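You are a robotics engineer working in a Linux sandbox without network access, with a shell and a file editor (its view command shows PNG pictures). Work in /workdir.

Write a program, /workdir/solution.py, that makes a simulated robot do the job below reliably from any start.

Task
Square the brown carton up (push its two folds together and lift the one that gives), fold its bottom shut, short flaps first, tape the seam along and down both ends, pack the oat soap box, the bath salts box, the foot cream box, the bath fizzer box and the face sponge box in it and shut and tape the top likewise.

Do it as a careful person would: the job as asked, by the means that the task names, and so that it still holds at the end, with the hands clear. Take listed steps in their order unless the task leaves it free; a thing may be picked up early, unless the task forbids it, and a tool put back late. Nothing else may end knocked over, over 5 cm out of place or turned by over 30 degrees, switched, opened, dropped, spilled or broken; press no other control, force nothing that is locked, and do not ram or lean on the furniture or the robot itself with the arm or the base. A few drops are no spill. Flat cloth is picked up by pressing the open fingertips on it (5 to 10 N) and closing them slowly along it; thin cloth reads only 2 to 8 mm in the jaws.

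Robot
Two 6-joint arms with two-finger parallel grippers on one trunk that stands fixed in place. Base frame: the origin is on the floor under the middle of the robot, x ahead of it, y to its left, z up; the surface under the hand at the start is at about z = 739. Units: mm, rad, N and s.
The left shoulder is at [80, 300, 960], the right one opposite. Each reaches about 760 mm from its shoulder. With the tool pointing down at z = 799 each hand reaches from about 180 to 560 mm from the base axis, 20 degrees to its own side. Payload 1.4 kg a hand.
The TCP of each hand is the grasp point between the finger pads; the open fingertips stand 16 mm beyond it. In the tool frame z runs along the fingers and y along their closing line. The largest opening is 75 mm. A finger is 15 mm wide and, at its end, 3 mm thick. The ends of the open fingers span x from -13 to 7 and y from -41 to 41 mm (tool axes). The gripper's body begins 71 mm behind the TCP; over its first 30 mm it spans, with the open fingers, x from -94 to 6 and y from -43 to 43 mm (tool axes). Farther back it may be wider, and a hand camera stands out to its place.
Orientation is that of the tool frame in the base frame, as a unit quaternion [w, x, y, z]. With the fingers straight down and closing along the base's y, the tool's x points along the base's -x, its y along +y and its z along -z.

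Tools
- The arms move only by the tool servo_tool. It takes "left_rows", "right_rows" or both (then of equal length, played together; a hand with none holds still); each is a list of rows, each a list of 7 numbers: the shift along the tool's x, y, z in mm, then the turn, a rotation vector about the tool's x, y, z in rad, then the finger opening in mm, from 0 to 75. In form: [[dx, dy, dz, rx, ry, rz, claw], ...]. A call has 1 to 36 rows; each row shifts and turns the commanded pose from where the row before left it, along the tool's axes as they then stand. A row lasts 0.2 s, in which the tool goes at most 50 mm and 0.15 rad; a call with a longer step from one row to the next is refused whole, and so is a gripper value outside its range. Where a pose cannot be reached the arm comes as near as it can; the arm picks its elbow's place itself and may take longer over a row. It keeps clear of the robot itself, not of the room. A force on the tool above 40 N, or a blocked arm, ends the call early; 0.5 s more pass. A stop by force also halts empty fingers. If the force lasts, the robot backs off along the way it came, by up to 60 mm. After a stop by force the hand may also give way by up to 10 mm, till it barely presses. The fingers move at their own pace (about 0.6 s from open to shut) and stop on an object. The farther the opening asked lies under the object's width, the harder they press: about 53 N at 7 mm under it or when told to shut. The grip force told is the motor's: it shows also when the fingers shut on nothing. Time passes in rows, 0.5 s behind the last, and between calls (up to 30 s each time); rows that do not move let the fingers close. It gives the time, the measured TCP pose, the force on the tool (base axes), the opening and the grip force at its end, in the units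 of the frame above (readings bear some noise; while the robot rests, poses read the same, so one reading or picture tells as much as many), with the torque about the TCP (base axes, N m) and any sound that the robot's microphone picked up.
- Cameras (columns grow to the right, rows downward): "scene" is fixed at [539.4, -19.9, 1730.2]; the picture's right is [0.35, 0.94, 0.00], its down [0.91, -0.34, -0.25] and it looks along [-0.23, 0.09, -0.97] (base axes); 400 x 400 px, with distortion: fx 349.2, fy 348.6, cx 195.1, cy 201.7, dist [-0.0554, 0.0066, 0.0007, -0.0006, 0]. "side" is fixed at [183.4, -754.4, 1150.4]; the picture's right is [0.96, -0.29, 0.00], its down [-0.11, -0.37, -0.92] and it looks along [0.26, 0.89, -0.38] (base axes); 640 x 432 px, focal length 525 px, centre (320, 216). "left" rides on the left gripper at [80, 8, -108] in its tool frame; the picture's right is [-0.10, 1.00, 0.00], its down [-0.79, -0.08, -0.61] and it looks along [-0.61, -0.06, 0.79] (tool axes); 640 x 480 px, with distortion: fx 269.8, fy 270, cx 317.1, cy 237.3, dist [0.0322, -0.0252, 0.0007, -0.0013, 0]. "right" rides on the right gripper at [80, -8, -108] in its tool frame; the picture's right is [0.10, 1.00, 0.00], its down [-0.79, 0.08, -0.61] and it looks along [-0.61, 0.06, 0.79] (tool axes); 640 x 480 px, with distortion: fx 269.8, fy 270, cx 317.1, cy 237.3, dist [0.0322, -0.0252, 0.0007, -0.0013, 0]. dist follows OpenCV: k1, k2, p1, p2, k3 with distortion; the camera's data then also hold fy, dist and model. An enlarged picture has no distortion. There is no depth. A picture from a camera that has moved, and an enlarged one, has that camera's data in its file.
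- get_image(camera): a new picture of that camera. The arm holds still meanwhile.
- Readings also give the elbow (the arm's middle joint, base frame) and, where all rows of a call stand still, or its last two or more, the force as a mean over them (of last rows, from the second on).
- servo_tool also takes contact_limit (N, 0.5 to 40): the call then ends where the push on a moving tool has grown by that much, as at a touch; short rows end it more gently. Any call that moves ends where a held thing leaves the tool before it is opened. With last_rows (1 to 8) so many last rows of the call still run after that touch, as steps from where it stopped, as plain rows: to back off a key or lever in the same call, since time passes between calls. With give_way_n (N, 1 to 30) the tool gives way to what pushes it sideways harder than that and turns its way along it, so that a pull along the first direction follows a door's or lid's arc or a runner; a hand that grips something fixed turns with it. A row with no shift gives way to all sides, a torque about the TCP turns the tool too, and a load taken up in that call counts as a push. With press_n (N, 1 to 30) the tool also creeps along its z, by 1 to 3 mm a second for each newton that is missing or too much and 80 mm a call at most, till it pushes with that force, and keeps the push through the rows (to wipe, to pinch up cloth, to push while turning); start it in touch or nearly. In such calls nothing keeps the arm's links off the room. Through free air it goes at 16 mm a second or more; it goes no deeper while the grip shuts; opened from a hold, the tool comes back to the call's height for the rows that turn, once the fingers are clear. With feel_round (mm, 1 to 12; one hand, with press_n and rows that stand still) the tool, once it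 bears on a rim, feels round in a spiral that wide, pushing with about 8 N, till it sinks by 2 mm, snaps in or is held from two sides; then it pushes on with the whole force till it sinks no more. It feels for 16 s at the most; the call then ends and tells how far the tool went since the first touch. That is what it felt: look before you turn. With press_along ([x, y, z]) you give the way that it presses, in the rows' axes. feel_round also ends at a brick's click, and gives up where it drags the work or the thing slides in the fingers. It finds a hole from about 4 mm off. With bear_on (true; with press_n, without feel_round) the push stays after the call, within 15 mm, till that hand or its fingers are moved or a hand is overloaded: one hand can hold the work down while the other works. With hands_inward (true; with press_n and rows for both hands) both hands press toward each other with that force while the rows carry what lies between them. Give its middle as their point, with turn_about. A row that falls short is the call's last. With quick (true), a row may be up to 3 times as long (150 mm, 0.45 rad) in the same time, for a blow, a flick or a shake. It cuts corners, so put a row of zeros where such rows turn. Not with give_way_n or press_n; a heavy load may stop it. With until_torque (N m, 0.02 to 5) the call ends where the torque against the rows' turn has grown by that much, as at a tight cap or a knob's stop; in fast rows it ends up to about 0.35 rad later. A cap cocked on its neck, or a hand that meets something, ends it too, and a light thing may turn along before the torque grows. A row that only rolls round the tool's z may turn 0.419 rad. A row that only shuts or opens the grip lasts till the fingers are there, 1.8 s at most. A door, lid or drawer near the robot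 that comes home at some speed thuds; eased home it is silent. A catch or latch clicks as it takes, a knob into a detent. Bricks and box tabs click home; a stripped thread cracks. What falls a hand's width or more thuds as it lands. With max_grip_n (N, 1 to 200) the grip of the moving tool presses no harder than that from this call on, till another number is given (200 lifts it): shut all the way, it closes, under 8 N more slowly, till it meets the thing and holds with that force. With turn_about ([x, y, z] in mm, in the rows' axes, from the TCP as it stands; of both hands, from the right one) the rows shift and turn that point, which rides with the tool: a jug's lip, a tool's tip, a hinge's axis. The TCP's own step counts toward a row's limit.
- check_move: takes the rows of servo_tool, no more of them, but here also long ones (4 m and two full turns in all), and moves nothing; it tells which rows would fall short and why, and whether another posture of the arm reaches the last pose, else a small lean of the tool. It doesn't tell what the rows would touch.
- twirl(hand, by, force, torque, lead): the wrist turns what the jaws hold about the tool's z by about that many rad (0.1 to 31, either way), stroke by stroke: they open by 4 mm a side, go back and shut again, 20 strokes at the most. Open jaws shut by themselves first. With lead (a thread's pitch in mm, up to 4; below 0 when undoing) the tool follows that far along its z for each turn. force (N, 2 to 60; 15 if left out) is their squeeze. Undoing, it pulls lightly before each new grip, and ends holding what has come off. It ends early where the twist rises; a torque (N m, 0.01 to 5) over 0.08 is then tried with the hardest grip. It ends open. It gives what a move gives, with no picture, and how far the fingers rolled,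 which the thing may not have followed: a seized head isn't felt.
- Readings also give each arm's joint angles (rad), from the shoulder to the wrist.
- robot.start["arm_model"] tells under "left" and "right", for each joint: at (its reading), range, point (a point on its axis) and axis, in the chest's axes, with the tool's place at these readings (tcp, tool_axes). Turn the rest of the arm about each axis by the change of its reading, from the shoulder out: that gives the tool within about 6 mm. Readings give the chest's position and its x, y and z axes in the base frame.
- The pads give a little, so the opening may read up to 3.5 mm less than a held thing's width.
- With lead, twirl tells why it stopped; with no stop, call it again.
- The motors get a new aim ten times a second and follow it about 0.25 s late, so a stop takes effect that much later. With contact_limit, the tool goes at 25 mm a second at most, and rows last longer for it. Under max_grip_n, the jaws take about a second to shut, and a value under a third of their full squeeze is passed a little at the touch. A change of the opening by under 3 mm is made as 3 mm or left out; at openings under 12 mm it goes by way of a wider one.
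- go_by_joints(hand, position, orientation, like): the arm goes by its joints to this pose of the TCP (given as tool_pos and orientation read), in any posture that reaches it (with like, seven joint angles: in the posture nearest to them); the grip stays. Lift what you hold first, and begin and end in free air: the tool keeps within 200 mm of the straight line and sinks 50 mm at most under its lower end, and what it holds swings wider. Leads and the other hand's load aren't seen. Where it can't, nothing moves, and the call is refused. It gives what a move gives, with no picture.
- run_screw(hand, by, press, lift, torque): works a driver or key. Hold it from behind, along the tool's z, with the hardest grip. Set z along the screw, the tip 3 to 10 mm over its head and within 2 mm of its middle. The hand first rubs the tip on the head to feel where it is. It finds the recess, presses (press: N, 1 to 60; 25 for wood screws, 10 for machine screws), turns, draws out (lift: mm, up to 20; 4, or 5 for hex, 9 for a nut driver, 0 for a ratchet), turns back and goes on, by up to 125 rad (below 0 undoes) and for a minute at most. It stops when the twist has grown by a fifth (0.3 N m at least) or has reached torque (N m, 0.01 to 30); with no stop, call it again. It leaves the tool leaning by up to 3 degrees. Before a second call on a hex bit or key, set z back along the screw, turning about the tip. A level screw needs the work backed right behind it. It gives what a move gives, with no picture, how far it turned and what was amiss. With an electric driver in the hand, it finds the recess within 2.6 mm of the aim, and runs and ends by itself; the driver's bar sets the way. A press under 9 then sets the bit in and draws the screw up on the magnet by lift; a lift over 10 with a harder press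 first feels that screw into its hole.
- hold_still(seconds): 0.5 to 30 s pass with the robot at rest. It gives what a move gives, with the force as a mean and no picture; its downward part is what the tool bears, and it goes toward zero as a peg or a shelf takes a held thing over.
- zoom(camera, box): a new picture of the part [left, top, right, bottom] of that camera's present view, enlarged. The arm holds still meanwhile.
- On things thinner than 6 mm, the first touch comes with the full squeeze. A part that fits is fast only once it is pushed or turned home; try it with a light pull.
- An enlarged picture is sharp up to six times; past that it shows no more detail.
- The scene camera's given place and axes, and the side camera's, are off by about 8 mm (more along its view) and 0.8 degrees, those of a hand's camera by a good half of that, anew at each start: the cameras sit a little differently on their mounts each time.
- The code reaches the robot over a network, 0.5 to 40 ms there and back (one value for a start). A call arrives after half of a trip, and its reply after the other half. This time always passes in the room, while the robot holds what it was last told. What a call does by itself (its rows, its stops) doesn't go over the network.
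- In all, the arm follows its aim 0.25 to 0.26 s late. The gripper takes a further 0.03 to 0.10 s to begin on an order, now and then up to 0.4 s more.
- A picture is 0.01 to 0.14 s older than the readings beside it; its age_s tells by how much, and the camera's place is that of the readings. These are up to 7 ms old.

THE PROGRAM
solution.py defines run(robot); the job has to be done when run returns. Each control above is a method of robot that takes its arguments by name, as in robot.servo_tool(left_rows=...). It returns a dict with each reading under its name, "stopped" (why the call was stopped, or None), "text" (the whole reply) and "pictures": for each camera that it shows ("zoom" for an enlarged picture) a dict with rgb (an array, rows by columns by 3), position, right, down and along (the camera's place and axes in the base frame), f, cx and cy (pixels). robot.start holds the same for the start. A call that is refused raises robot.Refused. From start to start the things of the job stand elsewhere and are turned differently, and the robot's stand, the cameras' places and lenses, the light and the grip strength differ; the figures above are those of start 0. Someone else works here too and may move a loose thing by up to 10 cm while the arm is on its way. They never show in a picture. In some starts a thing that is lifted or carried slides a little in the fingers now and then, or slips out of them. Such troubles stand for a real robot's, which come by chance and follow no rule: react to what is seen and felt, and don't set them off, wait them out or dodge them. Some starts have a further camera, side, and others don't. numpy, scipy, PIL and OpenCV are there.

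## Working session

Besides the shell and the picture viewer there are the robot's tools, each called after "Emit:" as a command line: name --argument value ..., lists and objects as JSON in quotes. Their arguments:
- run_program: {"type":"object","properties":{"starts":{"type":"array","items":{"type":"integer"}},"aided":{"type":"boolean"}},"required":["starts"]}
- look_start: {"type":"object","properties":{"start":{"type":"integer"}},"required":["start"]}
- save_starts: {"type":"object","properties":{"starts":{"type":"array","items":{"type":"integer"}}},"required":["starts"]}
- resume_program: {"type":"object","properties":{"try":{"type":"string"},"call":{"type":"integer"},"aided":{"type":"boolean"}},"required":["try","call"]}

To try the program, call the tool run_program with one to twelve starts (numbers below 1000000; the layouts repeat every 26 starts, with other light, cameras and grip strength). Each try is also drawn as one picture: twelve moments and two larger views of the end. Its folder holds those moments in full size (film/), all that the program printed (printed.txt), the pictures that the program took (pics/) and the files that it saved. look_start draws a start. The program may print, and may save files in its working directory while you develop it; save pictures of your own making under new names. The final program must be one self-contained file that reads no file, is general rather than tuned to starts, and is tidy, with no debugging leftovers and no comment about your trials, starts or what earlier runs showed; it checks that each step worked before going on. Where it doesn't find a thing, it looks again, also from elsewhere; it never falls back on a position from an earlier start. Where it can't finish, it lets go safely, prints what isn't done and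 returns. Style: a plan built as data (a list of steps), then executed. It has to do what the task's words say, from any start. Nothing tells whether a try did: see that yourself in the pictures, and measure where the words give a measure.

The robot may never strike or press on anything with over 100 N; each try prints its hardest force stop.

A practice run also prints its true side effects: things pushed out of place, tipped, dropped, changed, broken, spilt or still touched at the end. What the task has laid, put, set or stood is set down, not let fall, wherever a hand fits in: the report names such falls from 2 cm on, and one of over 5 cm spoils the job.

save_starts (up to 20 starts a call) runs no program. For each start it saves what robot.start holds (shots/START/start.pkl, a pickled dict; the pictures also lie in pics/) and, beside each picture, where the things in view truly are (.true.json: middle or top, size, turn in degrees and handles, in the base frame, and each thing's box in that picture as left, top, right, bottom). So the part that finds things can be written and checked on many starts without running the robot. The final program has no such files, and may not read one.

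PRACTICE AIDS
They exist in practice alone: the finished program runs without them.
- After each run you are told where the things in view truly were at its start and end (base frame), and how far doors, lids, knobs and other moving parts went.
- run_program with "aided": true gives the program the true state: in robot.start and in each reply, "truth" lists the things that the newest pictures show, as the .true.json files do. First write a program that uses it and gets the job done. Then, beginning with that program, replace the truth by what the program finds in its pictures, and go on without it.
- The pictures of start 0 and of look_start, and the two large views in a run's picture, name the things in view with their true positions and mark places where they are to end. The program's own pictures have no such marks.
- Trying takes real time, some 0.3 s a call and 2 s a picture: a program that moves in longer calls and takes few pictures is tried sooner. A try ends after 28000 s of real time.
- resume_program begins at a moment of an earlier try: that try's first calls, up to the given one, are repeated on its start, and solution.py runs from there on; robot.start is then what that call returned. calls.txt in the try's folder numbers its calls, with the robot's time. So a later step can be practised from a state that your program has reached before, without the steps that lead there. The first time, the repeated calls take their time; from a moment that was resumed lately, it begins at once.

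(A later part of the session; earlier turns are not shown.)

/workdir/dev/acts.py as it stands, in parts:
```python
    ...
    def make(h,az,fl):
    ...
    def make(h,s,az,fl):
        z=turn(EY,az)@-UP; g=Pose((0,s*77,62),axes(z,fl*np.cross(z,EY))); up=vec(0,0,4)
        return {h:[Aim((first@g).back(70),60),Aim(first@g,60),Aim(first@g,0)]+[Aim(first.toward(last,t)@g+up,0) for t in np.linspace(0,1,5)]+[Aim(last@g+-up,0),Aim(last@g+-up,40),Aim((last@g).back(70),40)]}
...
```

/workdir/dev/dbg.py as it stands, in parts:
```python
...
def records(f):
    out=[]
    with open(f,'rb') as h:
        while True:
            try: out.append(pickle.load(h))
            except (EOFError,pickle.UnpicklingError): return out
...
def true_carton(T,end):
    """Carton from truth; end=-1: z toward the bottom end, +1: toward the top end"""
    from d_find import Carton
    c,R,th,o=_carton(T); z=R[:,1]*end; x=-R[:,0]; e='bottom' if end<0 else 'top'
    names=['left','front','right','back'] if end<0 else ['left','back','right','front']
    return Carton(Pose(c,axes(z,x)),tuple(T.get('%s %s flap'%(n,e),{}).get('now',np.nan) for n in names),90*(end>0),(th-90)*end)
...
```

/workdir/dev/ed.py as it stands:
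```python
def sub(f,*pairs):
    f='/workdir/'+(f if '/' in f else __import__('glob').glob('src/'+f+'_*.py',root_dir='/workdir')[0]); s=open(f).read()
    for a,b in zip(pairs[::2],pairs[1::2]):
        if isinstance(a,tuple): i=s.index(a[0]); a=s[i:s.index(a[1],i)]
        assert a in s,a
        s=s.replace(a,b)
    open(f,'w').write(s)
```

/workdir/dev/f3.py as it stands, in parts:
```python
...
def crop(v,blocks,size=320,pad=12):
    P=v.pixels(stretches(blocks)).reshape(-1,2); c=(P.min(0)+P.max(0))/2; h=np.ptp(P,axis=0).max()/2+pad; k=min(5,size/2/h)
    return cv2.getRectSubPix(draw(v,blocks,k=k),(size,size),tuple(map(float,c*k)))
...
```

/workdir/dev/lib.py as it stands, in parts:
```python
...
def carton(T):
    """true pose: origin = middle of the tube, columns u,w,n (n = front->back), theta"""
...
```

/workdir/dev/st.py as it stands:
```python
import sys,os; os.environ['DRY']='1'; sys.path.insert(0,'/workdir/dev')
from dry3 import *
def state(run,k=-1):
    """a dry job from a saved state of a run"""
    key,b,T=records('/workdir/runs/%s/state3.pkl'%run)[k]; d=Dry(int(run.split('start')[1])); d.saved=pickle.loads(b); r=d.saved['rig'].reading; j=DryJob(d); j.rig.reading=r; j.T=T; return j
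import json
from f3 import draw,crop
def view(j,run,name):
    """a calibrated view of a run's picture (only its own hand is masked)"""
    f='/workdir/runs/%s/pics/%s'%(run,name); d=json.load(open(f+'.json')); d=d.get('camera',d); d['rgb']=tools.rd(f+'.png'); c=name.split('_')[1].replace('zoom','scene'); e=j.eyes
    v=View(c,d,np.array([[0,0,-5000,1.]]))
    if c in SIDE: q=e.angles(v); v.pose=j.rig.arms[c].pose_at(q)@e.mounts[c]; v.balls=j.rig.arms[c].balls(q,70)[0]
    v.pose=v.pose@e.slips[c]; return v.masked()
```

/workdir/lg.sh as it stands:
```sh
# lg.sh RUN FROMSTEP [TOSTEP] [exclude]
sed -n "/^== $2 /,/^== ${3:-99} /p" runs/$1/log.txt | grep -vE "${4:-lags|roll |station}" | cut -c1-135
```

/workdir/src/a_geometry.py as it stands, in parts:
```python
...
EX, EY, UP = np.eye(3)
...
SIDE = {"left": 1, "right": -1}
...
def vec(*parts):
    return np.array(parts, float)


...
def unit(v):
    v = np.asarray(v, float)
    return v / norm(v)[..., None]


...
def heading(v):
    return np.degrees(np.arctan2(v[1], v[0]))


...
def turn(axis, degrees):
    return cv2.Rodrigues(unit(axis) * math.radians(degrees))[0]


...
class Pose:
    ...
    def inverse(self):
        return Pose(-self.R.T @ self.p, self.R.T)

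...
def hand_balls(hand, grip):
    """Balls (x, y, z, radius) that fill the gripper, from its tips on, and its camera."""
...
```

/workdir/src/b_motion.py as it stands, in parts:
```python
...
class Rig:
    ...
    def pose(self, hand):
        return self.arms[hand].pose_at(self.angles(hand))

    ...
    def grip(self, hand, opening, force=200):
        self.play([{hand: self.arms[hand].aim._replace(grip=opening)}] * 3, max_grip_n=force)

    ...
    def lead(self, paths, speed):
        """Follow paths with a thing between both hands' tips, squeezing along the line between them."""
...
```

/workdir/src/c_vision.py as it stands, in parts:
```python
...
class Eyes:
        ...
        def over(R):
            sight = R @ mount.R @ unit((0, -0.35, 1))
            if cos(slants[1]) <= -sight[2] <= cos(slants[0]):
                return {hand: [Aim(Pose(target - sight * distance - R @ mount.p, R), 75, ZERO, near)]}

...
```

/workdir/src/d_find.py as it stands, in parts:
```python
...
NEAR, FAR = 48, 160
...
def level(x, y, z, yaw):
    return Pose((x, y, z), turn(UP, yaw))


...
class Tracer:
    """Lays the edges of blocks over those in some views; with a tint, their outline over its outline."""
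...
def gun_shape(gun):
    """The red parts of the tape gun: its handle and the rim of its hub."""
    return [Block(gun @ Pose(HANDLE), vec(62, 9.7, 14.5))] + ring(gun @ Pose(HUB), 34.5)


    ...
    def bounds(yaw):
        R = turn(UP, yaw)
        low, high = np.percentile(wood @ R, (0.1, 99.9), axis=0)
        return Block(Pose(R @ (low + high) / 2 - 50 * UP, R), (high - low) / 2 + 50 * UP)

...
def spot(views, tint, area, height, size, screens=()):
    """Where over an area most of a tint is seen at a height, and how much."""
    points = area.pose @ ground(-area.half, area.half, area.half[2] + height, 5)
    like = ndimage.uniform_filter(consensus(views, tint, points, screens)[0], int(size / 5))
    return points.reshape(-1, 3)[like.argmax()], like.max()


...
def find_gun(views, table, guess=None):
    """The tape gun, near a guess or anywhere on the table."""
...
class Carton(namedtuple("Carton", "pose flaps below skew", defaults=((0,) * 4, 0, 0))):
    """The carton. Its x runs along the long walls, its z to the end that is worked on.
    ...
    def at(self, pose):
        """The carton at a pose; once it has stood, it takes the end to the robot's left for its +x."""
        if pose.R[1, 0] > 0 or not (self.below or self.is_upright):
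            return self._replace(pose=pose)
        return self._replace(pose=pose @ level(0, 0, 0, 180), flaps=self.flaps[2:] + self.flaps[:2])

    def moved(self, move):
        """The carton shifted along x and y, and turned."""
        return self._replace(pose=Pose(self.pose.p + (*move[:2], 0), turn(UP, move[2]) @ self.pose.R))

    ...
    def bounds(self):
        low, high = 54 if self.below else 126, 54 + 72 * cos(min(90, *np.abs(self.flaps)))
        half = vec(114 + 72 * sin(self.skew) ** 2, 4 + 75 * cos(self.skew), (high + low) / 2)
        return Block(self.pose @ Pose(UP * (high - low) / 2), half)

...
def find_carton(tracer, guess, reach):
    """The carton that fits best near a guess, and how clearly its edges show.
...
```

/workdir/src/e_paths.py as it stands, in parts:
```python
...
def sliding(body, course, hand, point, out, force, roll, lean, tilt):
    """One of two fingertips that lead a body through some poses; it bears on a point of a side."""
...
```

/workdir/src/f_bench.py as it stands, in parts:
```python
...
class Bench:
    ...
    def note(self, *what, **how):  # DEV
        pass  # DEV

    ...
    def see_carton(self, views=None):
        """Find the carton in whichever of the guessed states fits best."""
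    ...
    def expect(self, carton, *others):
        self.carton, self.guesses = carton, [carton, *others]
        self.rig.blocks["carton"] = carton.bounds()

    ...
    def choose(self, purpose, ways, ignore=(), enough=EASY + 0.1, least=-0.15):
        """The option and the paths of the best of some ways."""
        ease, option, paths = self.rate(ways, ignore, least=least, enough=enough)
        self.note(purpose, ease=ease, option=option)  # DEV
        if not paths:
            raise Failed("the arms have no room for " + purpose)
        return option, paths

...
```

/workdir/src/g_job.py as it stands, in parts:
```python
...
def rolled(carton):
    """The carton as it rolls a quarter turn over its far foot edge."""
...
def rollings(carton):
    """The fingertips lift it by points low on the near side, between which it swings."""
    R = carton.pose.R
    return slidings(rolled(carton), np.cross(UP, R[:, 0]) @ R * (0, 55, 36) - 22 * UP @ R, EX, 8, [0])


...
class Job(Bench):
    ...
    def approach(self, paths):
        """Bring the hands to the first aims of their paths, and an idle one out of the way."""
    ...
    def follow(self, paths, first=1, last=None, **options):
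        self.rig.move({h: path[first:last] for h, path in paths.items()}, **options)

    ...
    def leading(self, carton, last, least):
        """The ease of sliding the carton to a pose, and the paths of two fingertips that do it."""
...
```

Emit:
resume_program --try "089_start21" --call 330 --aided true

```text
start 21: the program ran to its end; ended at 788 s after 52 calls; force stops 0; side effects: parcel left is still touched; picture: runs/090_start21/film.png
truly, at the start (base frame, mm): brown carton middle [403.0, -55.0, 749.0], turned -81.0 degrees; oat soap box middle [566.0, 184.0, 770.0], turned 112.0 degrees; brown carton inside top [359.0, -62.0, 825.0], turned -81.0 degrees; bath salts box middle [483.0, 150.0, 773.0], turned 117.0 degrees; foot cream box middle [485.0, 257.0, 770.0], turned 26.0 degrees; bath fizzer box middle [496.0, 349.0, 774.0], turned 20.0 degrees; face sponge box middle [414.0, 311.0, 769.0], turned 29.0 degrees; brown carton left bottom flap middle [314.0, -33.0, 755.0], turned to 0.0 degrees (shut 90.0, open 0.0); brown carton front bottom flap middle [315.0, -68.0, 749.0], turned to 0.0 degrees (shut 90.0, open 0.0); brown carton left wall middle [398.0, -20.0, 755.0], turned to 2.0 degrees (shut 90.0, open 0.0); brown carton back bottom flap middle [338.0, -216.0, 758.0], turned to 0.0 degrees (shut 90.0, open 0.0); brown carton right bottom flap middle [347.0, -250.0, 751.0], turned to -0.0 degrees (shut 90.0, open 0.0); brown carton back wall middle [425.0, -203.0, 758.0], turned to 178.0 degrees (shut 90.0, open 0.0); gift tray middle [491.0, 244.0, 753.0], turned 24.0 degrees; brown carton left top flap middle [482.0, -8.0, 755.0], turned to 0.0 degrees (shut 90.0, open 0.0); brown carton front top flap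 middle [491.0, -42.0, 749.0], turned to 0.0 degrees (shut 90.0, open 0.0)
truly, at the end (base frame, mm): brown carton middle [377.0, -123.0, 873.0], turned -72.0 degrees; oat soap box middle [566.0, 184.0, 770.0], turned 112.0 degrees; brown carton inside top [450.0, -99.0, 918.0], turned -72.0 degrees; bath salts box middle [483.0, 150.0, 773.0], turned 117.0 degrees; foot cream box middle [485.0, 257.0, 770.0], turned 26.0 degrees; bath fizzer box middle [496.0, 349.0, 774.0], turned 20.0 degrees; face sponge box middle [414.0, 311.0, 769.0], turned 29.0 degrees; brown carton left wall middle [415.0, 7.0, 873.0], turned to 89.9 degrees (shut 90.0, open 0.0); brown carton left bottom flap middle [427.0, -29.0, 920.0], turned to 90.0 degrees (shut 90.0, open 0.0); brown carton right wall middle [485.0, -205.0, 873.0], turned to 89.9 degrees (shut 90.0, open 0.0); brown carton right bottom flap middle [473.0, -169.0, 920.0], turned to 90.0 degrees (shut 90.0, open 0.0); brown carton front bottom flap middle [414.0, -111.0, 924.0], turned to 90.2 degrees (shut 90.0, open 0.0); brown carton left top flap middle [415.0, 7.0, 788.0], turned to -0.0 degrees (shut 90.0, open 0.0); brown carton front top flap middle [378.0, -123.0, 784.0], turned to 0.6 degrees (shut 90.0, open 0.0); brown carton right top flap middle [485.0, -205.0, 788.0], turned to 0.0 degrees (shut 90.0, open 0.0); brown carton back bottom flap middle [487.0, -87.0, 924.0], turned to 90.3 degrees (shut 90.0, open 0.0)
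truly, parts that move: brown carton left bottom flap turns from 90 (shut) to 0 (open) degrees: 0 at the start, 0 to 145.1 on the way, 90 at the end; brown carton front bottom flap turns from 90 (shut) to 0 (open) degrees: 0 at the start, -0.7 to 90.3 on the way, 90.2 at the end; brown carton left wall turns from 90 (shut) to 0 (open) degrees: 2 at the start, 2 to 135 on the way, 89.9 at the end; brown carton back bottom flap turns from 90 (shut) to 0 (open) degrees: 0 at the start, -1.6 to 90.3 on the way, 90.3 at the end; brown carton right bottom flap turns from 90 (shut) to 0 (open) degrees: -0 at the start, -0 to 143.4 on the way, 90 at the end; brown carton back wall turns from 90 (shut) to 0 (open) degrees: 178 at the start, 45 to 178 on the way, 90.1 at the end; brown carton left top flap turns from 90 (shut) to 0 (open) degrees: 0 at the start, 0 to 0 on the way, -0 at the end; brown carton front top flap turns from 90 (shut) to 0 (open) degrees: 0 at the start, -0.6 to 1.6 on the way, 0.6 at the end
[7] the fingertips have slipped
[7] STOPPED
last step 7
```

```bash
cd /workdir && grep -v lags runs/090_start21/log.txt | cut -c1-170
```

```text
== 7 turn the carton over (721 s, #1)
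  station -0.04 (367 -48.9 89.5 238) 
  slide 0.22 (426,-68/117 ([60.  0. 10.] [0. 1. 0.] ((-75 40 45) (75 40 0)))) 
   c 487,-87,873 az145 tilt 0,0 | l tip 58,-93,-9 lag 2,1,-2 F 0,0,0 | r tip 60,104,-11 lag -2,-8,1 F -1,0,0
   c 487,-87,873 az145 tilt 0,0 | l tip 59,-87,-12 lag 1,2,2 F 0,0,0 | r tip 61,97,-15 lag -3,-8,5 F -1,0,1
   c 485,-88,873 az145 tilt 0,0 | l tip 61,-80,-13 lag -3,-2,3 F -1,-2,0 | r tip 57,82,-9 lag 1,0,-2 F 0,2,-1
   c 485,-88,873 az143 tilt 0,0 | l tip 64,-77,-11 lag -3,-3,1 F 0,-5,-1 | r tip 54,82,-9 lag 0,2,-2 F 1,7,0
   c 478,-82,873 az142 tilt 0,0 | l tip 58,-79,-9 lag 0,-1,-1 F 1,-5,0 | r tip 59,79,-8 lag 6,5,-2 F -1,6,0
   c 464,-78,873 az134 tilt 0,0 | l tip 60,-78,-9 lag -1,-2,-1 F 1,-3,0 | r tip 57,79,-8 lag 2,5,-2 F -1,5,0
   c 454,-73,873 az131 tilt 0,0 | l tip 57,-79,-10 lag -2,0,-1 F 1,-4,0 | r tip 59,79,-8 lag 4,5,-2 F -1,5,0
   c 440,-70,873 az122 tilt 0,0 | l tip 61,-78,-9 lag -1,-1,-1 F 1,-4,0 | r tip 55,81,-8 lag 2,4,-2 F -2,6,-1
   c 424,-67,873 az113 tilt 0,0 | l tip 63,-77,-9 lag 0,-2,-1 F 1,-4,1 | r tip 51,82,-9 lag 0,2,-2 F -2,4,-1
   c 424,-67,873 az115 tilt 0,0 | l tip 59,-79,-10 lag 1,-2,-1 F 1,-4,0 | r tip 55,81,-8 lag 0,2,-2 F 0,4,0
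   saw carton 423,-70 az114 sk0.1 f0,-1,0,3 q59 | err -1,-2,0 a0.1 sk-0.1 f0,-99,0,1
  station 0.06 (318 -150 86.6 188) 
  slide 0.30 (317,-149/86 ([ 0.  0. 10.] [1. 0. 0.] ((0 10 45) (75 25 30)))) 
   c 424,-67,873 az114 tilt 0,0 | l tip 127,0,-9 lag 1,2,-2 F 1,1,0 | r tip -132,8,-14 lag 1,-6,4 F -1,0,0
   c 424,-67,873 az114 tilt 0,0 | l tip 122,2,-13 lag -1,0,2 F 0,0,0 | r tip -125,5,-15 lag 1,-3,5 F 0,0,0
   c 423,-67,873 az114 tilt 0,0 | l tip 115,1,-10 lag 0,1,0 F 2,1,0 | r tip -118,2,-15 lag -1,-2,5 F -3,-1,0
   c 423,-67,873 az113 tilt 0,0 | l tip 114,2,-9 lag 2,1,-1 F 4,0,0 | r tip -117,2,-15 lag -2,-2,5 F -5,-1,-1
   c 430,-69,873 az110 tilt 0,0 | l tip 113,22,-8 lag 1,2,-3 F 6,0,0 | r tip -117,23,-16 lag -3,0,6 F -6,0,-1
   c 439,-74,873 az106 tilt 0,0 | l tip 113,46,-8 lag 1,0,-2 F 6,1,0 | r tip -118,44,-16 lag -2,0,5 F -6,0,0
   c 447,-81,873 az103 tilt 0,0 | l tip 112,69,-7 lag 1,-1,-3 F 6,1,0 | r tip -118,66,-14 lag -2,-1,4 F -5,0,-1
   c 450,-99,873 az108 tilt 0,0 | l tip 115,67,9 lag 17,-4,-19 F 0,0,0 | r tip -80,103,-9 lag -20,-7,-1 F -1,-2,-1
turn the carton over: the fingertips have slipped
  tips [ 82.8 -41.6 -60.1] [-107.3  -97.9  -42.3] [620, 433, 195, 185, 139]
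#47 L e[  4 -15  19] F[0 0 0] w0 R e[-20  15   1] F[ 2  0 -1] w0 c[450 -99 873] az108 w-89 th89.9 kb90 fb90 lb90 rb90
STOPPED
```

```bash
cd /workdir && grep -n "FINGERTIP_BALLS" -B3 -A22 src/a_geometry.py | sed -n 1,60p; python3 - <<'E'
import sys; sys.path.insert(0,'/workdir/src')
from g_job import *
for az,x,y,h,op in ((114,423,-70,'right',(75,25,30)),(114,423,-70,'right',(75,40,45)),(65,450,-168,'right',(75,10,30)),(102,422,-141,'right',(75,10,30)),(87,329,-148,'right',(0,10,30)),(87,329,-148,'left',(0,10,55)),(137,462,9,'left',(-75,10,30)),(89,358,-123,'right',(75,25,45))):
    c=Carton(level(x,y,873,az),(90,)*4); s=SIDE[h]; b=c.bounds()
    a=sliding(b,[c.pose],h,vec(s*117,0,10),s*EX,6,*op)[h][4]
    B=hand_balls(h,0); P=(c.pose.inverse()@a.pose)@B[:,:3]
    print(h,op,'x.out %.2f'%(a.pose.R[:,0]@c.pose.R[:,0]*s),[(int(p[2]-10),int(s*p[0]-114-r)) for p,r in zip(P,B[:,3])][:12])
E
```

```text
116-UPPER_ARM, FOREARM, WRIST_LINK, ELBOW_BEND = 264, 252.2, 74, 0.24
117-WRIST_TO_TCP = vec(44, 0, 166.3)
118-TIP = vec(0, 0, 16)
119:FINGERTIP_BALLS, LINK_BALLS = 6, 16
120-JOINT_LOW = vec(-2.58, -1.535, 0.035, -1.535, 0.035, -2.059)
121-JOINT_HIGH = vec(3.02, 2.059, 3.054, 1.535, 3.106, 2.059)
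122-JOINT_STIFFNESS = vec(80, 80, 80, 10, 10, 10) * 1000
123-ROBOT_BLOCKS = [Block(Pose((60, 0, 862)), vec(130, 425, 41)),
124-                Block(Pose((0, 0, 1300)), vec(45, 45, 420))]
125-
126-
127-def forward(hand, q):
128-    """Tool places, tool axes and link points for joint angles (..., 6)."""
129-    q = np.asarray(q, float)[..., None]
130-    s = -SIDE[hand]
131-    ahead = np.cos(q[..., 0, :]) * EX + s * np.sin(q[..., 0, :]) * EY
132-    across = np.cos(q[..., 0, :]) * EY - s * np.sin(q[..., 0, :]) * EX
133-
134-    def along(angle):
135-        return ahead * np.cos(angle) + UP * np.sin(angle)
136-
137-    a1 = np.pi / 2 - q[..., 1, :]
138-    a2 = a1 - q[..., 2, :] + ELBOW_BEND
139-    a3 = a2 - q[..., 3, :] - ELBOW_BEND
140-    shoulder = SHOULDER * (1, -s, 1) + 20 * ahead
141-    elbow = shoulder + UPPER_ARM * along(a1)
right (75, 25, 30) x.out -0.91 [(0, 1), (2, 1), (6, 3), (9, 4), (13, 9), (16, 10), (22, 12), (26, 12), (17, 22), (21, 23), (33, 15), (39, 17)]
right (75, 40, 45) x.out -0.81 [(0, 1), (2, 2), (4, 3), (7, 5), (8, 9), (12, 12), (14, 13), (20, 16), (7, 22), (13, 26), (22, 17), (30, 22)]
right (75, 10, 30) x.out -0.64 [(0, 3), (2, 1), (6, 7), (9, 4), (13, 14), (17, 10), (22, 19), (26, 14), (18, 27), (23, 21), (33, 26), (40, 19)]
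right (75, 10, 30) x.out -0.88 [(1, 2), (2, 1), (7, 4), (9, 4), (14, 11), (16, 10), (24, 14), (26, 14), (19, 25), (21, 24), (37, 20), (40, 19)]
right (0, 10, 30) x.out 0.07 [(0, 3), (2, 0), (6, 7), (9, 2), (15, 12), (19, 5), (23, 18), (28, 9), (26, 17), (31, 8), (35, 25), (42, 13)]
left (0, 10, 55) x.out 0.27 [(2, 1), (0, 3), (6, 7), (2, 9), (13, 14), (9, 17), (18, 22), (12, 26), (26, 19), (21, 23), (26, 33), (18, 38)]
left (-75, 10, 30) x.out 0.06 [(2, 0), (0, 3), (9, 4), (5, 8), (18, 8), (13, 14), (27, 13), (20, 21), (28, 13), (21, 20), (39, 19), (31, 30)]
right (75, 25, 45) x.out -0.71 [(0, 2), (2, 2), (3, 7), (7, 6), (7, 15), (12, 15), (13, 21), (19, 21), (7, 29), (13, 29), (21, 30), (29, 29)]
```

```bash
cd /workdir && cat > /tmp/e.py <<'E'
import sys; sys.path.insert(0,'/workdir/dev')
from ed import sub
sub('b','''            getattr(type(self), "spy", lambda *a: 0)(self, aims)  # DEV
''','')
sub('e','''    """One of two fingertips that lead a body through some poses; it bears on a point of a side."""''',
'''    """One of two fingertips that lead a body through some poses; it bears on a point of a side.

    The fingers' straight edge gets no hold on it unless they are tilted well over.
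    """''',
'''    return {hand: first + [aim(at, 0, 0, force) for at in course] + last}
''','''    path = [aim(at, 0, 0, force) for at in course]
    if tilt > 40 or all(end.pose.R[:, 0] @ unit(end.force) < 0.6 for end in (path[0], path[-1])):
        return {hand: first + path + last}
''')
sub('g',('    def carry(self, paths, states):','    def leading('),'''    def untried(self, both):
        """The two hands' ways, without those in which they have just slipped."""
        return [way._replace(options=[option for option in way.options if (h, option) not in self.slipped])
                for h, way in zip(SIDE, both)]

    def carry(self, both, options, states):
        """Lead the carton between two fingertips; on the way it may come to be in any of some states."""
        paths = {h: way.make(*option)[h] for h, way, option in zip(SIDE, both, options)}
        self.approach(paths)
        self.guesses += states
        self.slipped += tuple(zip(SIDE, options))
        self.rig.lead({h: path[1:-2] for h, path in paths.items()}, 12)
        self.slipped = ()
        self.note("lags", option=self.rig.lags[3 - len(paths["left"]):])  # DEV
        self.follow(paths, -2, speed=12)

''',
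'''and the paths of two fingertips that do it."""''','''and the ways and options of two fingertips that do it."""''',
'for way in leadings(rough, point, out, force):','for way in self.untried(leadings(rough, point, out, force)):',
('                both = zip(SIDE, leadings(fine','        return best\n'),'''                best = ease, (leadings(fine + fine[-1:], point, out, force), options)
''',
'''        best, paths = self.leading(carton, goal, 0)''','''        best, grip = self.leading(carton, goal, 0)''',
'''                best, paths, last = ease, first, stage
        if not paths:''','''                best, grip, last = ease, first, stage
        if not grip:
            self.slipped = ()''',
'option=(last, paths["left"][0].pose.how))','option=(last, grip[0][0].make.args[3], grip[1]))',
'self.carry(paths, [carton.at(state.pose)','self.carry(*grip, [carton.at(state.pose)',
('            left, right = (self.choose("turning','            self.see_carton()'),'''            both, further = self.untried(rollings(first)), rolled(last)[-1]
            self.carry(both, [self.choose("turning the carton over", way)[0] for way in both], [last, further])
            self.expect(last, first, further)
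''',
'    fold_height, aside = 9, 0','    fold_height, aside, slipped = 9, 0, ()')
E
python3 /tmp/e.py; cat > /tmp/a.py <<'E'
import sys; sys.path.insert(0,'/workdir/dev')
from st import *
for run in ['089_start2','089_start14']:
  R=[r for r in records('/workdir/runs/%s/views.pkl'%run) if r[0]=='carton' and r[3] and r[3].below]
  for r in R[:4]:
    c=true_carton(r[2],1)._replace(below=90,flaps=(0,)*4); tr=Tracer(r[1]); h=r[4]
    up=c._replace(pose=level(*c.pose.p[:2],h+54,heading(c.pose.R[:,0]))); dn=c._replace(pose=level(*c.pose.p[:2],h+126,heading(c.pose.R[:,0]))@Pose(ZERO,turn(EX,180)))
    print(run,'true z %.1f'%c.pose.R[2,2],['%.2f'%find_carton(tr,g.moved((15,10,0)),NEAR)[1] for g in (up,dn)])
E
python3 /tmp/a.py; sh lg.sh 089_start23 6 7 'lags' | cut -c1-200 | head -20; sed -n '/^def find_gun/,/^def /p' src/d_find.py
```

```text
089_start2 true z -1.0 ['0.39', '0.60']
089_start2 true z -1.0 ['0.39', '0.61']
089_start2 true z 1.0 ['0.56', '0.47']
089_start2 true z 1.0 ['0.58', '0.49']
089_start14 true z -1.0 ['0.42', '0.61']
089_start14 true z -1.0 ['0.40', '0.62']
089_start14 true z -1.0 ['0.42', '0.62']
089_start14 true z -1.0 ['0.39', '0.59']
== 6 tape the bottom seam (603 s, #249)
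  station 0.12 (508 66.5 153 26) 
  slide 0.28 (508,66/153 ([  0.   0. -22.] [-0. -1. -0.] ((0 40 45) (0 10 45)))) 
   saw carton 514,64 az157 sk1.3 f84,47,89,48 q65 | err 1,0,1 a-1.6 sk1.1 f88,46,88,46
  station 0.12 (499 73.6 153 26) 
  slide 0.28 (498,73/153 ([  0.   0. -22.] [-0. -1. -0.] ((0 40 45) (0 10 45)))) 
   saw carton 507,69 az159 sk1.2 f84,47,89,47 q64 | err 0,0,1 a-0.2 sk1.1 f88,46,88,46
  station 0.12 (492 88.7 156 33) 
  slide 0.28 (492,88/155 ([  0.   0. -22.] [-0. -1. -0.] ((0 40 45) (0 10 45)))) 
   saw carton 498,84 az159 sk1.2 f84,47,89,47 q65 | err 1,0,1 a-0.1 sk1.1 f88,46,88,46
  station 0.10 (498 84.4 156 8) 
  steadying the carton 0.38 ([-0.5  0.5 -0.7] 50) 
  relay 0.10 (0.453 660,-426/-58 [ 0.7  0.  -0.7]) 
   saw tape gun 871,-71 az29 | err 6,2,0 a-0.5
   saw tape gun 871,-71 az29 | err 6,3,0 a-0.8
  grip  ([ 1.  1. -1.] 21.9 54.2) 
  load  (0 0 0 0) 
  load  (0 0 0 0) 
   saw tape gun NOTHING 
   saw tape gun NOTHING 
def find_gun(views, table, guess=None):
    """The tape gun, near a guess or anywhere on the table."""
    if guess:
        rough, reach, yaws, least = guess @ Pose(HUB), 36, range(-15, 16, 3), 0.55
    else:
        place, amount = spot(views, "tape gun", table, 35 + HUB[2], 55)
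        rough, reach, yaws, least = Pose(place), 12, range(-180, 180, 3), 0.25 if amount > 0.4 else 1
    hub, support = Tracer(views, "tape gun").locate(lambda hub: gun_shape(hub @ Pose(-HUB)), rough, reach, yaws)
    find_gun.support = support  # DEV
    return hub @ Pose(-HUB) if support > least else None


def find_tray(views, size, guess):
```

```bash
cd /workdir && sed -n '/^GIFTS/,/^class Tracer/p' src/d_find.py | head -90; cat > /tmp/a.py <<'E'
import sys; sys.path.insert(0,'/workdir/dev')
from st import *
import d_find
j=state('089_start23',6)
R=[r for r in records('/workdir/runs/089_start23/views.pkl') if r[0]=='tape gun']
I=[]
for r in R[:6]:
    G=r[2].get('red tape gun')
    if not G: print('no truth'); continue
    gun=level(*G['handles'][0],G['yaw'])@Pose((233,-33,0))
    f=find_gun(r[1],j.table,gun); print(len(r[1]),find_gun.support,spot(r[1],'tape gun',j.table,61,55)[1])
for r in (R[2],R[3],R[4]):
    for v in r[1]: I.append(cv2.resize(v.rgb[...,::-1],(400,300)))
while len(I)%3: I.append(I[0]*0)
cv2.imwrite('/workdir/v/a.png',np.vstack([np.hstack(I[k:k+3]) for k in range(0,len(I),3)]))
E
python3 /tmp/a.py
```

```text
GIFTS = {"oat soap box": vec(82, 52, 32), "bath salts box": vec(90, 50, 38), "foot cream box": vec(115, 36, 32),
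         "bath fizzer box": vec(50, 50, 40), "face sponge box": vec(55, 45, 30)}
NEAR, FAR = 48, 160
FLUTE = 7.63
HUB, HANDLE = vec(-105, 60, 26), vec(-230, 33, 0)
# Colours in light and in shade, as the logarithms of red (real) and blue (imaginary) over green.
PALETTE = {"oat soap box": (0.08 - 0.48j, 0.18 - 0.63j, 0.27 - 0.8j),
           "bath salts box": (-0.33, -0.6 - 0.02j),
           "foot cream box": (0.05 + 0.2j, 0.25 + 0.4j),
           "bath fizzer box": (0.45 - 0.35j, 0.53 - 0.2j, 0.58 - 0.45j, 0.66 - 0.58j),
           "face sponge box": (-0.21 - 0.26j, -0.38 - 0.37j),
           "tape gun": (0.4, 0.75 - 0.05j, 1 - 0.1j),
           "wood": (0.17 - 0.31j, 0.26 - 0.44j, 0.35 - 0.47j),
           "tape": (0.43 - 0.68j, 0.55 - 0.83j),
           "tray": (-0.15 - 0.08j, -0.07 - 0.14j),
           "other": (0, 0.08 - 0.12j, 0.22 - 0.15j, 0.31 - 0.22j)}


def tones(view, dark=4):
    return np.log(cv2.GaussianBlur(view.rgb.astype(np.float32), None, 0.8) + dark)


@functools.lru_cache(maxsize=32)
def likeness(view, tint):
    """How clearly each pixel has a colour of the palette; the colour cast is judged by the wood."""
    red, green, blue = cv2.split(tones(view, 25))
    colour, wood = red - green + 1j * (blue - green), 0.25 - 0.38j
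    woody = colour[np.abs(colour / wood - 1) < 0.25] / wood
    if len(woody) > colour.size / 10:
        colour -= 1j * wood * np.median(woody.imag)
    gaps = {name: np.min([np.abs(colour - c) for c in colours], 0) for name, colours in PALETTE.items()}
    own = gaps.pop(tint)
    return np.float32(np.clip(0.5 + 12 * (np.min(list(gaps.values()), 0) - own), 0, 1))


def consensus(views, tint, points, screens=()):
    """The mean likeness of the points to a tint, and the number of views that show them."""
    seen = np.array([in_sight(view, points, screens) for view in views])
    like = np.array([sample(likeness(view, tint), view.pixels(points)) for view in views])
    return (like * seen).sum(0) / np.maximum(seen.sum(0), 1), seen.sum(0)


def level(x, y, z, yaw):
    return Pose((x, y, z), turn(UP, yaw))


@functools.lru_cache(maxsize=None)
def rim(*half):
    """The ends of short stretches along the edges of a block."""
    ends = []
    for axis in np.flatnonzero(half):
        count = math.ceil(half[axis] / 13)
        step = np.eye(3)[axis] * half[axis] / count
        places = [np.unique([-h, h]) for h in half]
        places[axis] = step[axis] * np.arange(1 - count, count, 2)
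        ends += [(p - step, p + step) for p in itertools.product(*places)]
    return np.array(ends)


def stretches(blocks):
    return np.vstack([block.pose @ rim(*block.half) for block in blocks])


def in_sight(view, points, blocks):
    free = view.sees(points)
    for block in blocks:
        eye, way = block.pose.inverse() @ view.pose.p, (points - view.pose.p) @ block.pose.R + 1e-9
        half = np.maximum(block.half - 1, 0.01) * np.sign(way)
        enter, leave = ((-half - eye) / way).max(-1), ((half - eye) / way).min(-1)
        free &= (enter > leave) | (leave < 0) | ((1 - enter) * norm(way) < 3)
    return free


class Tracer:
no truth
1 0.7871239976626071 0.9475141102371136
1 0.7833323838947546 0.9443608368477547
1 0.27194230388683194 0.5731903227461764
3 0.3509336091624212 0.7977671353941779
no truth
```

View /workdir/v/a.png

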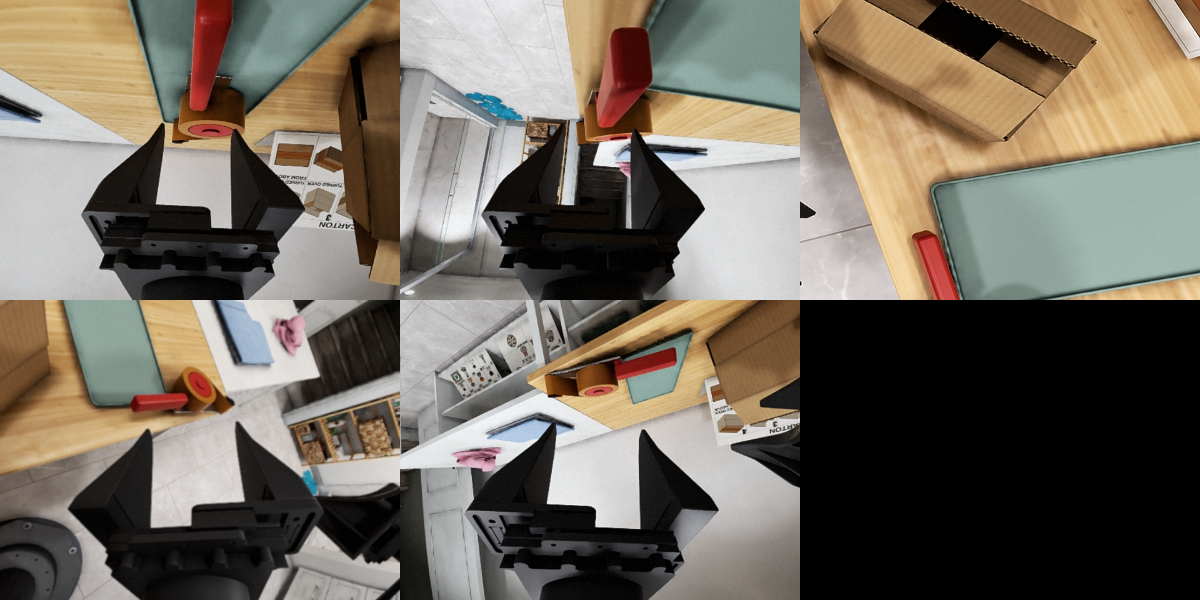

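```bash
cd /workdir && sed -n '/^class Tracer/,/^class Carton/p' src/d_find.py | sed '/def cut_edge/,/^$/d' | head -235; grep -n "def draw" -A8 dev/f3.py;  grep -n "def crop" -A5 dev/f3.py
```

```text
class Tracer:
    """Lays the edges of blocks over those in some views; with a tint, their outline over its outline."""

    def __init__(self, views, tint=None, screens=()):
        self.views, self.tint, self.screens, self.fields = views, tint, list(screens), []
        for view in views:
            if tint:
                image = cv2.morphologyEx(likeness(view, tint), cv2.MORPH_CLOSE, np.ones((5, 5)))
                if tint != "wood":
                    image[ndimage.binary_erosion(ndimage.binary_fill_holes(image > 0.5))] = 1
                image = cv2.GaussianBlur(image, None, 1)[..., None] / 3
            else:
                image = tones(view) / 1.7
            down, right = np.gradient(image, axis=(0, 1))
            doubled = np.square(right + 1j * down).sum(-1)
            slope = np.sqrt(np.abs(doubled)).astype(np.float32) + 1e-6
            field = doubled / slope / np.hypot(cv2.dilate(slope, np.ones((5, 5))), 0.025)
            self.fields.append(np.dstack([field.real, field.imag]).astype(np.float32))

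    def shown(self, blocks):
        """Each view, its edge field, its pixels to a mm, and the stretches that it shows."""
        ends = stretches(blocks)
        for view, field in zip(self.views, self.fields):
            chosen = in_sight(view, ends.mean(1), blocks + self.screens) & view.sees(ends).all(1)
            chosen &= norm(np.diff(view.pixels(ends), axis=1))[:, 0] > 3
            if self.tint:
                beyond = ends.mean(1) + unit(ends.mean(1) - view.pose.p)
                chosen &= (np.abs(blocks[0].pose.inverse() @ beyond) > blocks[0].half).any(1)
            if chosen.any():
                yield view, field, view.focal[0] / norm(ends.mean((0, 1)) - view.pose.p), chosen

    @staticmethod
    def response(field, ends, count):
        """How much of an edge runs between each two pixels."""
        a, b = ends[..., 0, :], ends[..., 1, :]
        x, y = np.moveaxis(unit(b - a + 1e-6), -1, 0)
        mean = sum(sample(field, a + (b - a) * (k + 0.5) / count) for k in range(count)) / count
        return mean[..., 0] * (y * y - x * x) - mean[..., 1] * 2 * x * y

    def search(self, shape, pose, reach, yaws, step=6, keep=3):
        """The best few poses within reach of a guess, for shape(pose)."""
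        shifts = ground((-reach, -reach), (reach + 1, reach + 1), 0, step)
        scores, blurred = np.zeros((len(yaws), *shifts.shape[:2])), {}
        for score, yaw in zip(scores, yaws):
            blocks = shape(Pose(pose.p, turn(UP, yaw) @ pose.R))
            for view, field, scale, chosen in self.shown(blocks):
                if view not in blurred:
                    blur = 0.5 * step * scale
                    blurred[view] = math.hypot(blur, 1.3) * (cv2.GaussianBlur(field, None, blur)
                                                             - cv2.GaussianBlur(field, None, 4 * blur))
                ends = stretches(blocks)[chosen] + shifts[:, :, None, None]
                score += (self.response(blurred[view], view.pixels(ends), 2)
                          * view.sees(ends.mean(-2))).sum(-1)
        peaks = np.argwhere(scores == ndimage.maximum_filter(scores, 5))
        peaks = sorted(peaks, key=lambda k: -scores[tuple(k)])[:keep]
        return [Pose(pose.p + shifts[i, j], turn(UP, yaws[k]) @ pose.R) for k, i, j in peaks]

    def scan(self, blocks, reach):
        """For each view the shown stretches, their normals, and their pixels and responses up to so many mm aside."""
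        ends = stretches(blocks)
        for view, field, scale, chosen in self.shown(blocks):
            pixels = view.pixels(ends[chosen])
            normal = unit(pixels[:, 1] - pixels[:, 0])[:, ::-1] * (1, -1)
            offsets = np.linspace(-reach, reach, 2 * int(2 * reach * scale) + 3) * scale
            moved = pixels + (offsets[:, None, None] * normal)[:, :, None]
            yield view, chosen, normal / scale, moved.mean(2), self.response(field, moved, 6)

    def snap(self, blocks, reach):
        """For the stretches in each view, the nearest clear edge within so many mm."""
        for view, chosen, normal, pixels, response in self.scan(blocks, reach):
            weight = 1 - 0.4 * np.linspace([-1], [1], len(response)) ** 2
            best = (response * weight).argmax(0), np.arange(len(normal))
            yield view, chosen, pixels[best], normal, np.maximum(response[best], 0)

    def support(self, blocks, part=slice(None)):
        """The clearness of the edges along all shown stretches of the blocks, or of a part of them."""
        owner = np.concatenate([np.full(len(rim(*b.half)), k) for k, b in enumerate(blocks)])
        wanted = np.isin(owner, np.arange(len(blocks))[part])
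        return np.concatenate([[0]] + [clear[wanted[chosen]] for _, chosen, _, _, clear in self.snap(blocks, 3)])

    def refine(self, shape, spread):
        """The numbers with which the edges of shape(numbers) fit best."""
        x = np.zeros(len(spread))
        for reach in (20, 12, 6, 4, 3) if self.tint else (8, 6, 4, 3):
            found = list(self.snap(shape(x), reach))

            def errors(x):
                middles = stretches(shape(x)).mean(1)
                return np.concatenate([[0]] + [((view.pixels(middles[chosen]) - at) * normal).sum(1)[clear > 0.25]
                                               for view, chosen, at, normal, clear in found])

            x = adjust(errors, vec(*spread), (reach, 0.7 * reach), x)
        return x

    def locate(self, shape, guess, reach, yaws, step=6):
        """The level pose near a guess that fits shape(pose) best, and its support."""
        found = []
        for rough in self.search(shape, guess, reach, yaws, step):
            def placed(x):
                return Pose(rough.p + (x[0], x[1], 0), turn(UP, x[2]) @ rough.R)
            found.append(placed(self.refine(lambda x: shape(placed(x)), (8, 8, 6))))
        best = max(found, key=lambda pose: self.support(shape(pose)).sum())
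        return best, self.support(shape(best)).mean()


def solid(size):
    return lambda pose: [Block(pose, vec(*size) / 2)]


def ring(pose, radius):
    return [Block(pose @ level(0, 0, 0, a) @ Pose(radius * EX), radius / 7 * EY) for a in range(0, 360, 18)]


def gun_shape(gun):
    """The red parts of the tape gun: its handle and the rim of its hub."""
    return [Block(gun @ Pose(HANDLE), vec(62, 9.7, 14.5))] + ring(gun @ Pose(HUB), 34.5)


def fit_reel(view, gun, spread):
    """The numbers with which the dark ring round the hub of gun(numbers) fits a close view."""
    x, radius = np.zeros(len(spread)), 36.7
    spokes = np.arange(25, 49, 0.1)[:, None, None] * [turn(UP, a) @ EX for a in range(0, 360, 3)]

    def face(x):
        return gun(x) @ Pose(HUB - 1.2 * UP)

    for _ in range(2 if (face(x).inverse() @ view.pose.p)[2] > 40 else 0):
        points = face(x) @ spokes
        red = np.log(sample(np.float32(view.rgb[..., 0]), view.pixels(points)) + 6)
        dark = ndimage.gaussian_filter1d(red, 7, 0, order=2) * ndimage.minimum_filter1d(view.sees(points), 30, 0)
        rays = (points[dark.argmax(0), range(dark.shape[1])] - view.pose.p)[dark.max(0) > 0.006]

        def errors(x):
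            eye, way = face(x).inverse() @ view.pose.p, rays @ face(x).R
            return norm(eye - way * eye[2] / way[:, 2:]) - radius

        fit = adjust(errors, vec(*spread), (8, 4, 2, 1, 0.5, 0.3, 0.3), x)
        if (np.abs(errors(fit)) < 0.4).sum() > 20:
            x = fit
    return x


def find_table(views, z):
    """The least rectangle round all wood that is seen at a height."""
    points = ground((0, -1000), (1100, 900), z, 5)
    like, seen = consensus(views, "wood", points)
    labels, _ = ndimage.label(ndimage.binary_opening(like > 0.5, iterations=2))
    areas = np.bincount(labels[labels > 0], minlength=1)
    wood = points[areas[labels] > areas.max() / 8]
    if len(wood) < 4000:
        raise Failed("the table is not in sight")
    bare = points[(like < 0.3) & (seen > 0)]

    def bounds(yaw):
        R = turn(UP, yaw)
        low, high = np.percentile(wood @ R, (0.1, 99.9), axis=0)
        return Block(Pose(R @ (low + high) / 2 - 50 * UP, R), (high - low) / 2 + 50 * UP)

    def misfit(block):
        return (np.abs(block.pose.inverse() @ bare) < block.half)[:, :2].all(1).sum()

    return min(map(bounds, range(-40, 50)), key=misfit)


def spot(views, tint, area, height, size, screens=()):
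    """Where over an area most of a tint is seen at a height, and how much."""
    points = area.pose @ ground(-area.half, area.half, area.half[2] + height, 5)
    like = ndimage.uniform_filter(consensus(views, tint, points, screens)[0], int(size / 5))
    return points.reshape(-1, 3)[like.argmax()], like.max()


def find_gift(views, area, name, sizes, tray, screens):
    """A box that lies on an area, on the tray where there is one; the first of its sizes is the likeliest."""
    place, amount = spot(views, name, area, 4 + sizes[0][2] / 2, 30, screens)
    on_tray = not tray or (np.abs(tray.pose.inverse() @ place) < tray.half + 8)[:2].all()
    found, least = None, 0.25
    for size in sizes if amount > 0.3 else ():
        guess = Pose(place + (7 * on_tray - 4 + (size - sizes[0])[2] / 2) * UP)
        pose, support = Tracer(views, name, screens).locate(solid(size), guess, 60, range(0, 180, 10))
        find_gift.support = support  # DEV
        if support > least:
            found, least = Block(pose, size / 2), support + 0.04
    return found


def find_gun(views, table, guess=None):
    """The tape gun, near a guess or anywhere on the table."""
    if guess:
        rough, reach, yaws, least = guess @ Pose(HUB), 36, range(-15, 16, 3), 0.55
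    else:
        place, amount = spot(views, "tape gun", table, 35 + HUB[2], 55)
        rough, reach, yaws, least = Pose(place), 12, range(-180, 180, 3), 0.25 if amount > 0.4 else 1
    hub, support = Tracer(views, "tape gun").locate(lambda hub: gun_shape(hub @ Pose(-HUB)), rough, reach, yaws)
    find_gun.support = support  # DEV
    return hub @ Pose(-HUB) if support > least else None


def find_tray(views, size, guess):
    pose, _ = Tracer(views, "wood").locate(solid(size), guess, 48, range(0, 180, 4))
    return solid(size)(pose)[0]


def find_leaflet(views, table):
    sheet = solid((298, 420, 0))
    guess = table.pose @ Pose(table.half * (-1, 1, 1) + (500, -550, 130), turn(EY, -60))
    for reach, swing in ((80, 12), (200, 40)):
        pose, support = Tracer(views).locate(sheet, guess, reach, range(-swing, swing + 1, 4), 10)
        if support > 0.55:
            break
    return Block(pose.back(25), vec(150, 212, 28))


def flat_shape(flat):
    """The flat carton and the two slots between its upper flaps."""
    slots = [Block(flat @ Pose((-35, s * 88, 4)), 37 * EY) for s in (-1, 1)]
    return [Block(flat, vec(186, 126, 4))] + slots


class Carton(namedtuple("Carton", "pose flaps below skew", defaults=((0,) * 4, 0, 0))):
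5:def draw(v,blocks,im=None,k=1,col=(0,255,255)):
6-    im=cv2.resize(v.rgb,None,fx=k,fy=k,interpolation=cv2.INTER_CUBIC) if im is None else im; E=stretches(blocks)
7-    for a,b in (v.pixels(E[in_sight(v,E.mean(1),blocks)])+.5)*k-.5: cv2.line(im,tuple(np.int32((a*.8+b*.2)*16)),tuple(np.int32((b*.8+a*.2)*16)),col,1,cv2.LINE_AA,4)
8-    return im
9-def crop(v,blocks,size=320,pad=12):
10-    P=v.pixels(stretches(blocks)).reshape(-1,2); c=(P.min(0)+P.max(0))/2; h=np.ptp(P,axis=0).max()/2+pad; k=min(5,size/2/h)
11-    return cv2.getRectSubPix(draw(v,blocks,k=k),(size,size),tuple(map(float,c*k)))
12-if __name__=='__main__':
13-  ims=[]
9:def crop(v,blocks,size=320,pad=12):
10-    P=v.pixels(stretches(blocks)).reshape(-1,2); c=(P.min(0)+P.max(0))/2; h=np.ptp(P,axis=0).max()/2+pad; k=min(5,size/2/h)
11-    return cv2.getRectSubPix(draw(v,blocks,k=k),(size,size),tuple(map(float,c*k)))
12-if __name__=='__main__':
13-  ims=[]
14-  for s in map(int,sys.argv[1:]):
```

```bash
cd /workdir && cat > /tmp/a.py <<'E'
import sys; sys.path.insert(0,'/workdir/dev')
from st import *
j=state('089_start23',6)
R=[r for r in records('/workdir/runs/089_start23/views.pkl') if r[0]=='tape gun']
I=[]
for r in R[2:5]:
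    G=r[2].get('red tape gun'); print({k:G[k] for k in G if k not in('name','box')},j.height)
    gun=level(*G['handles'][0][:2],j.gun.p[2],G['yaw'])@Pose((233,-33,0))
    for v in r[1]: I.append(crop(v,gun_shape(gun),280,30)[...,::-1])
cv2.imwrite('/workdir/v/a.png',np.hstack(I))
E
python3 /tmp/a.py; sed -n '/def peer/,/def calibrate/p' src/c_vision.py
```

```text
{'centre': [718.0, -98.0, 766.0], 'size': [307.0, 125.0, 58.0], 'yaw': 30.0, 'tilt': 0, 'foot_top_z': [737.0, 795.0], 'handles': [[646.0, -159.0, 766.0]]} 731.3271917862754
{'centre': [632.0, -278.0, 771.0], 'size': [307.0, 125.0, 58.0], 'yaw': -58.0, 'tilt': 12, 'foot_top_z': [713.0, 830.0], 'handles': [[569.0, -208.0, 786.0]]} 731.3271917862754
{'centre': [632.0, -278.0, 771.0], 'size': [307.0, 125.0, 58.0], 'yaw': -58.0, 'tilt': 12, 'foot_top_z': [713.0, 830.0], 'handles': [[569.0, -208.0, 786.0]]} 731.3271917862754
    def peer(self, hand, target, distance, slants=(0, 35), near=()):
        """Point a hand's camera at a target, at a slant from the vertical within a range."""
        mount = self.mounts[hand]

        def over(R):
            sight = R @ mount.R @ unit((0, -0.35, 1))
            if cos(slants[1]) <= -sight[2] <= cos(slants[0]):
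                return {hand: [Aim(Pose(target - sight * distance - R @ mount.p, R), 75, ZERO, near)]}

        paths = self.rig.best(over, zip(TURNS), least=0.05)[2]
        if paths:
            self.rig.travel(hand, paths[hand][0])
        else:
            self.rig.park(hand)

    def watch(self, target, span=460, hands=SIDE):
        """Views of a place from the scene camera and, from beside its sight, the empty hands."""
        way = self.scene.pose.p - target
        sight = Block(Pose(target + way / 2, axes(way, EX)), vec(span / 3, span / 3, norm(way) / 2))
        hands = [h for h in hands if not self.rig.arms[h].load.weight]
        for h in sorted(hands, key=lambda h: norm(self.rig.pose(h).p - target)):
            self.peer(h, target, span, (30, 65), [sight])
        return [self.look("scene", target, span), *map(self.look, hands)]

    def calibrate(self, views, height):
```

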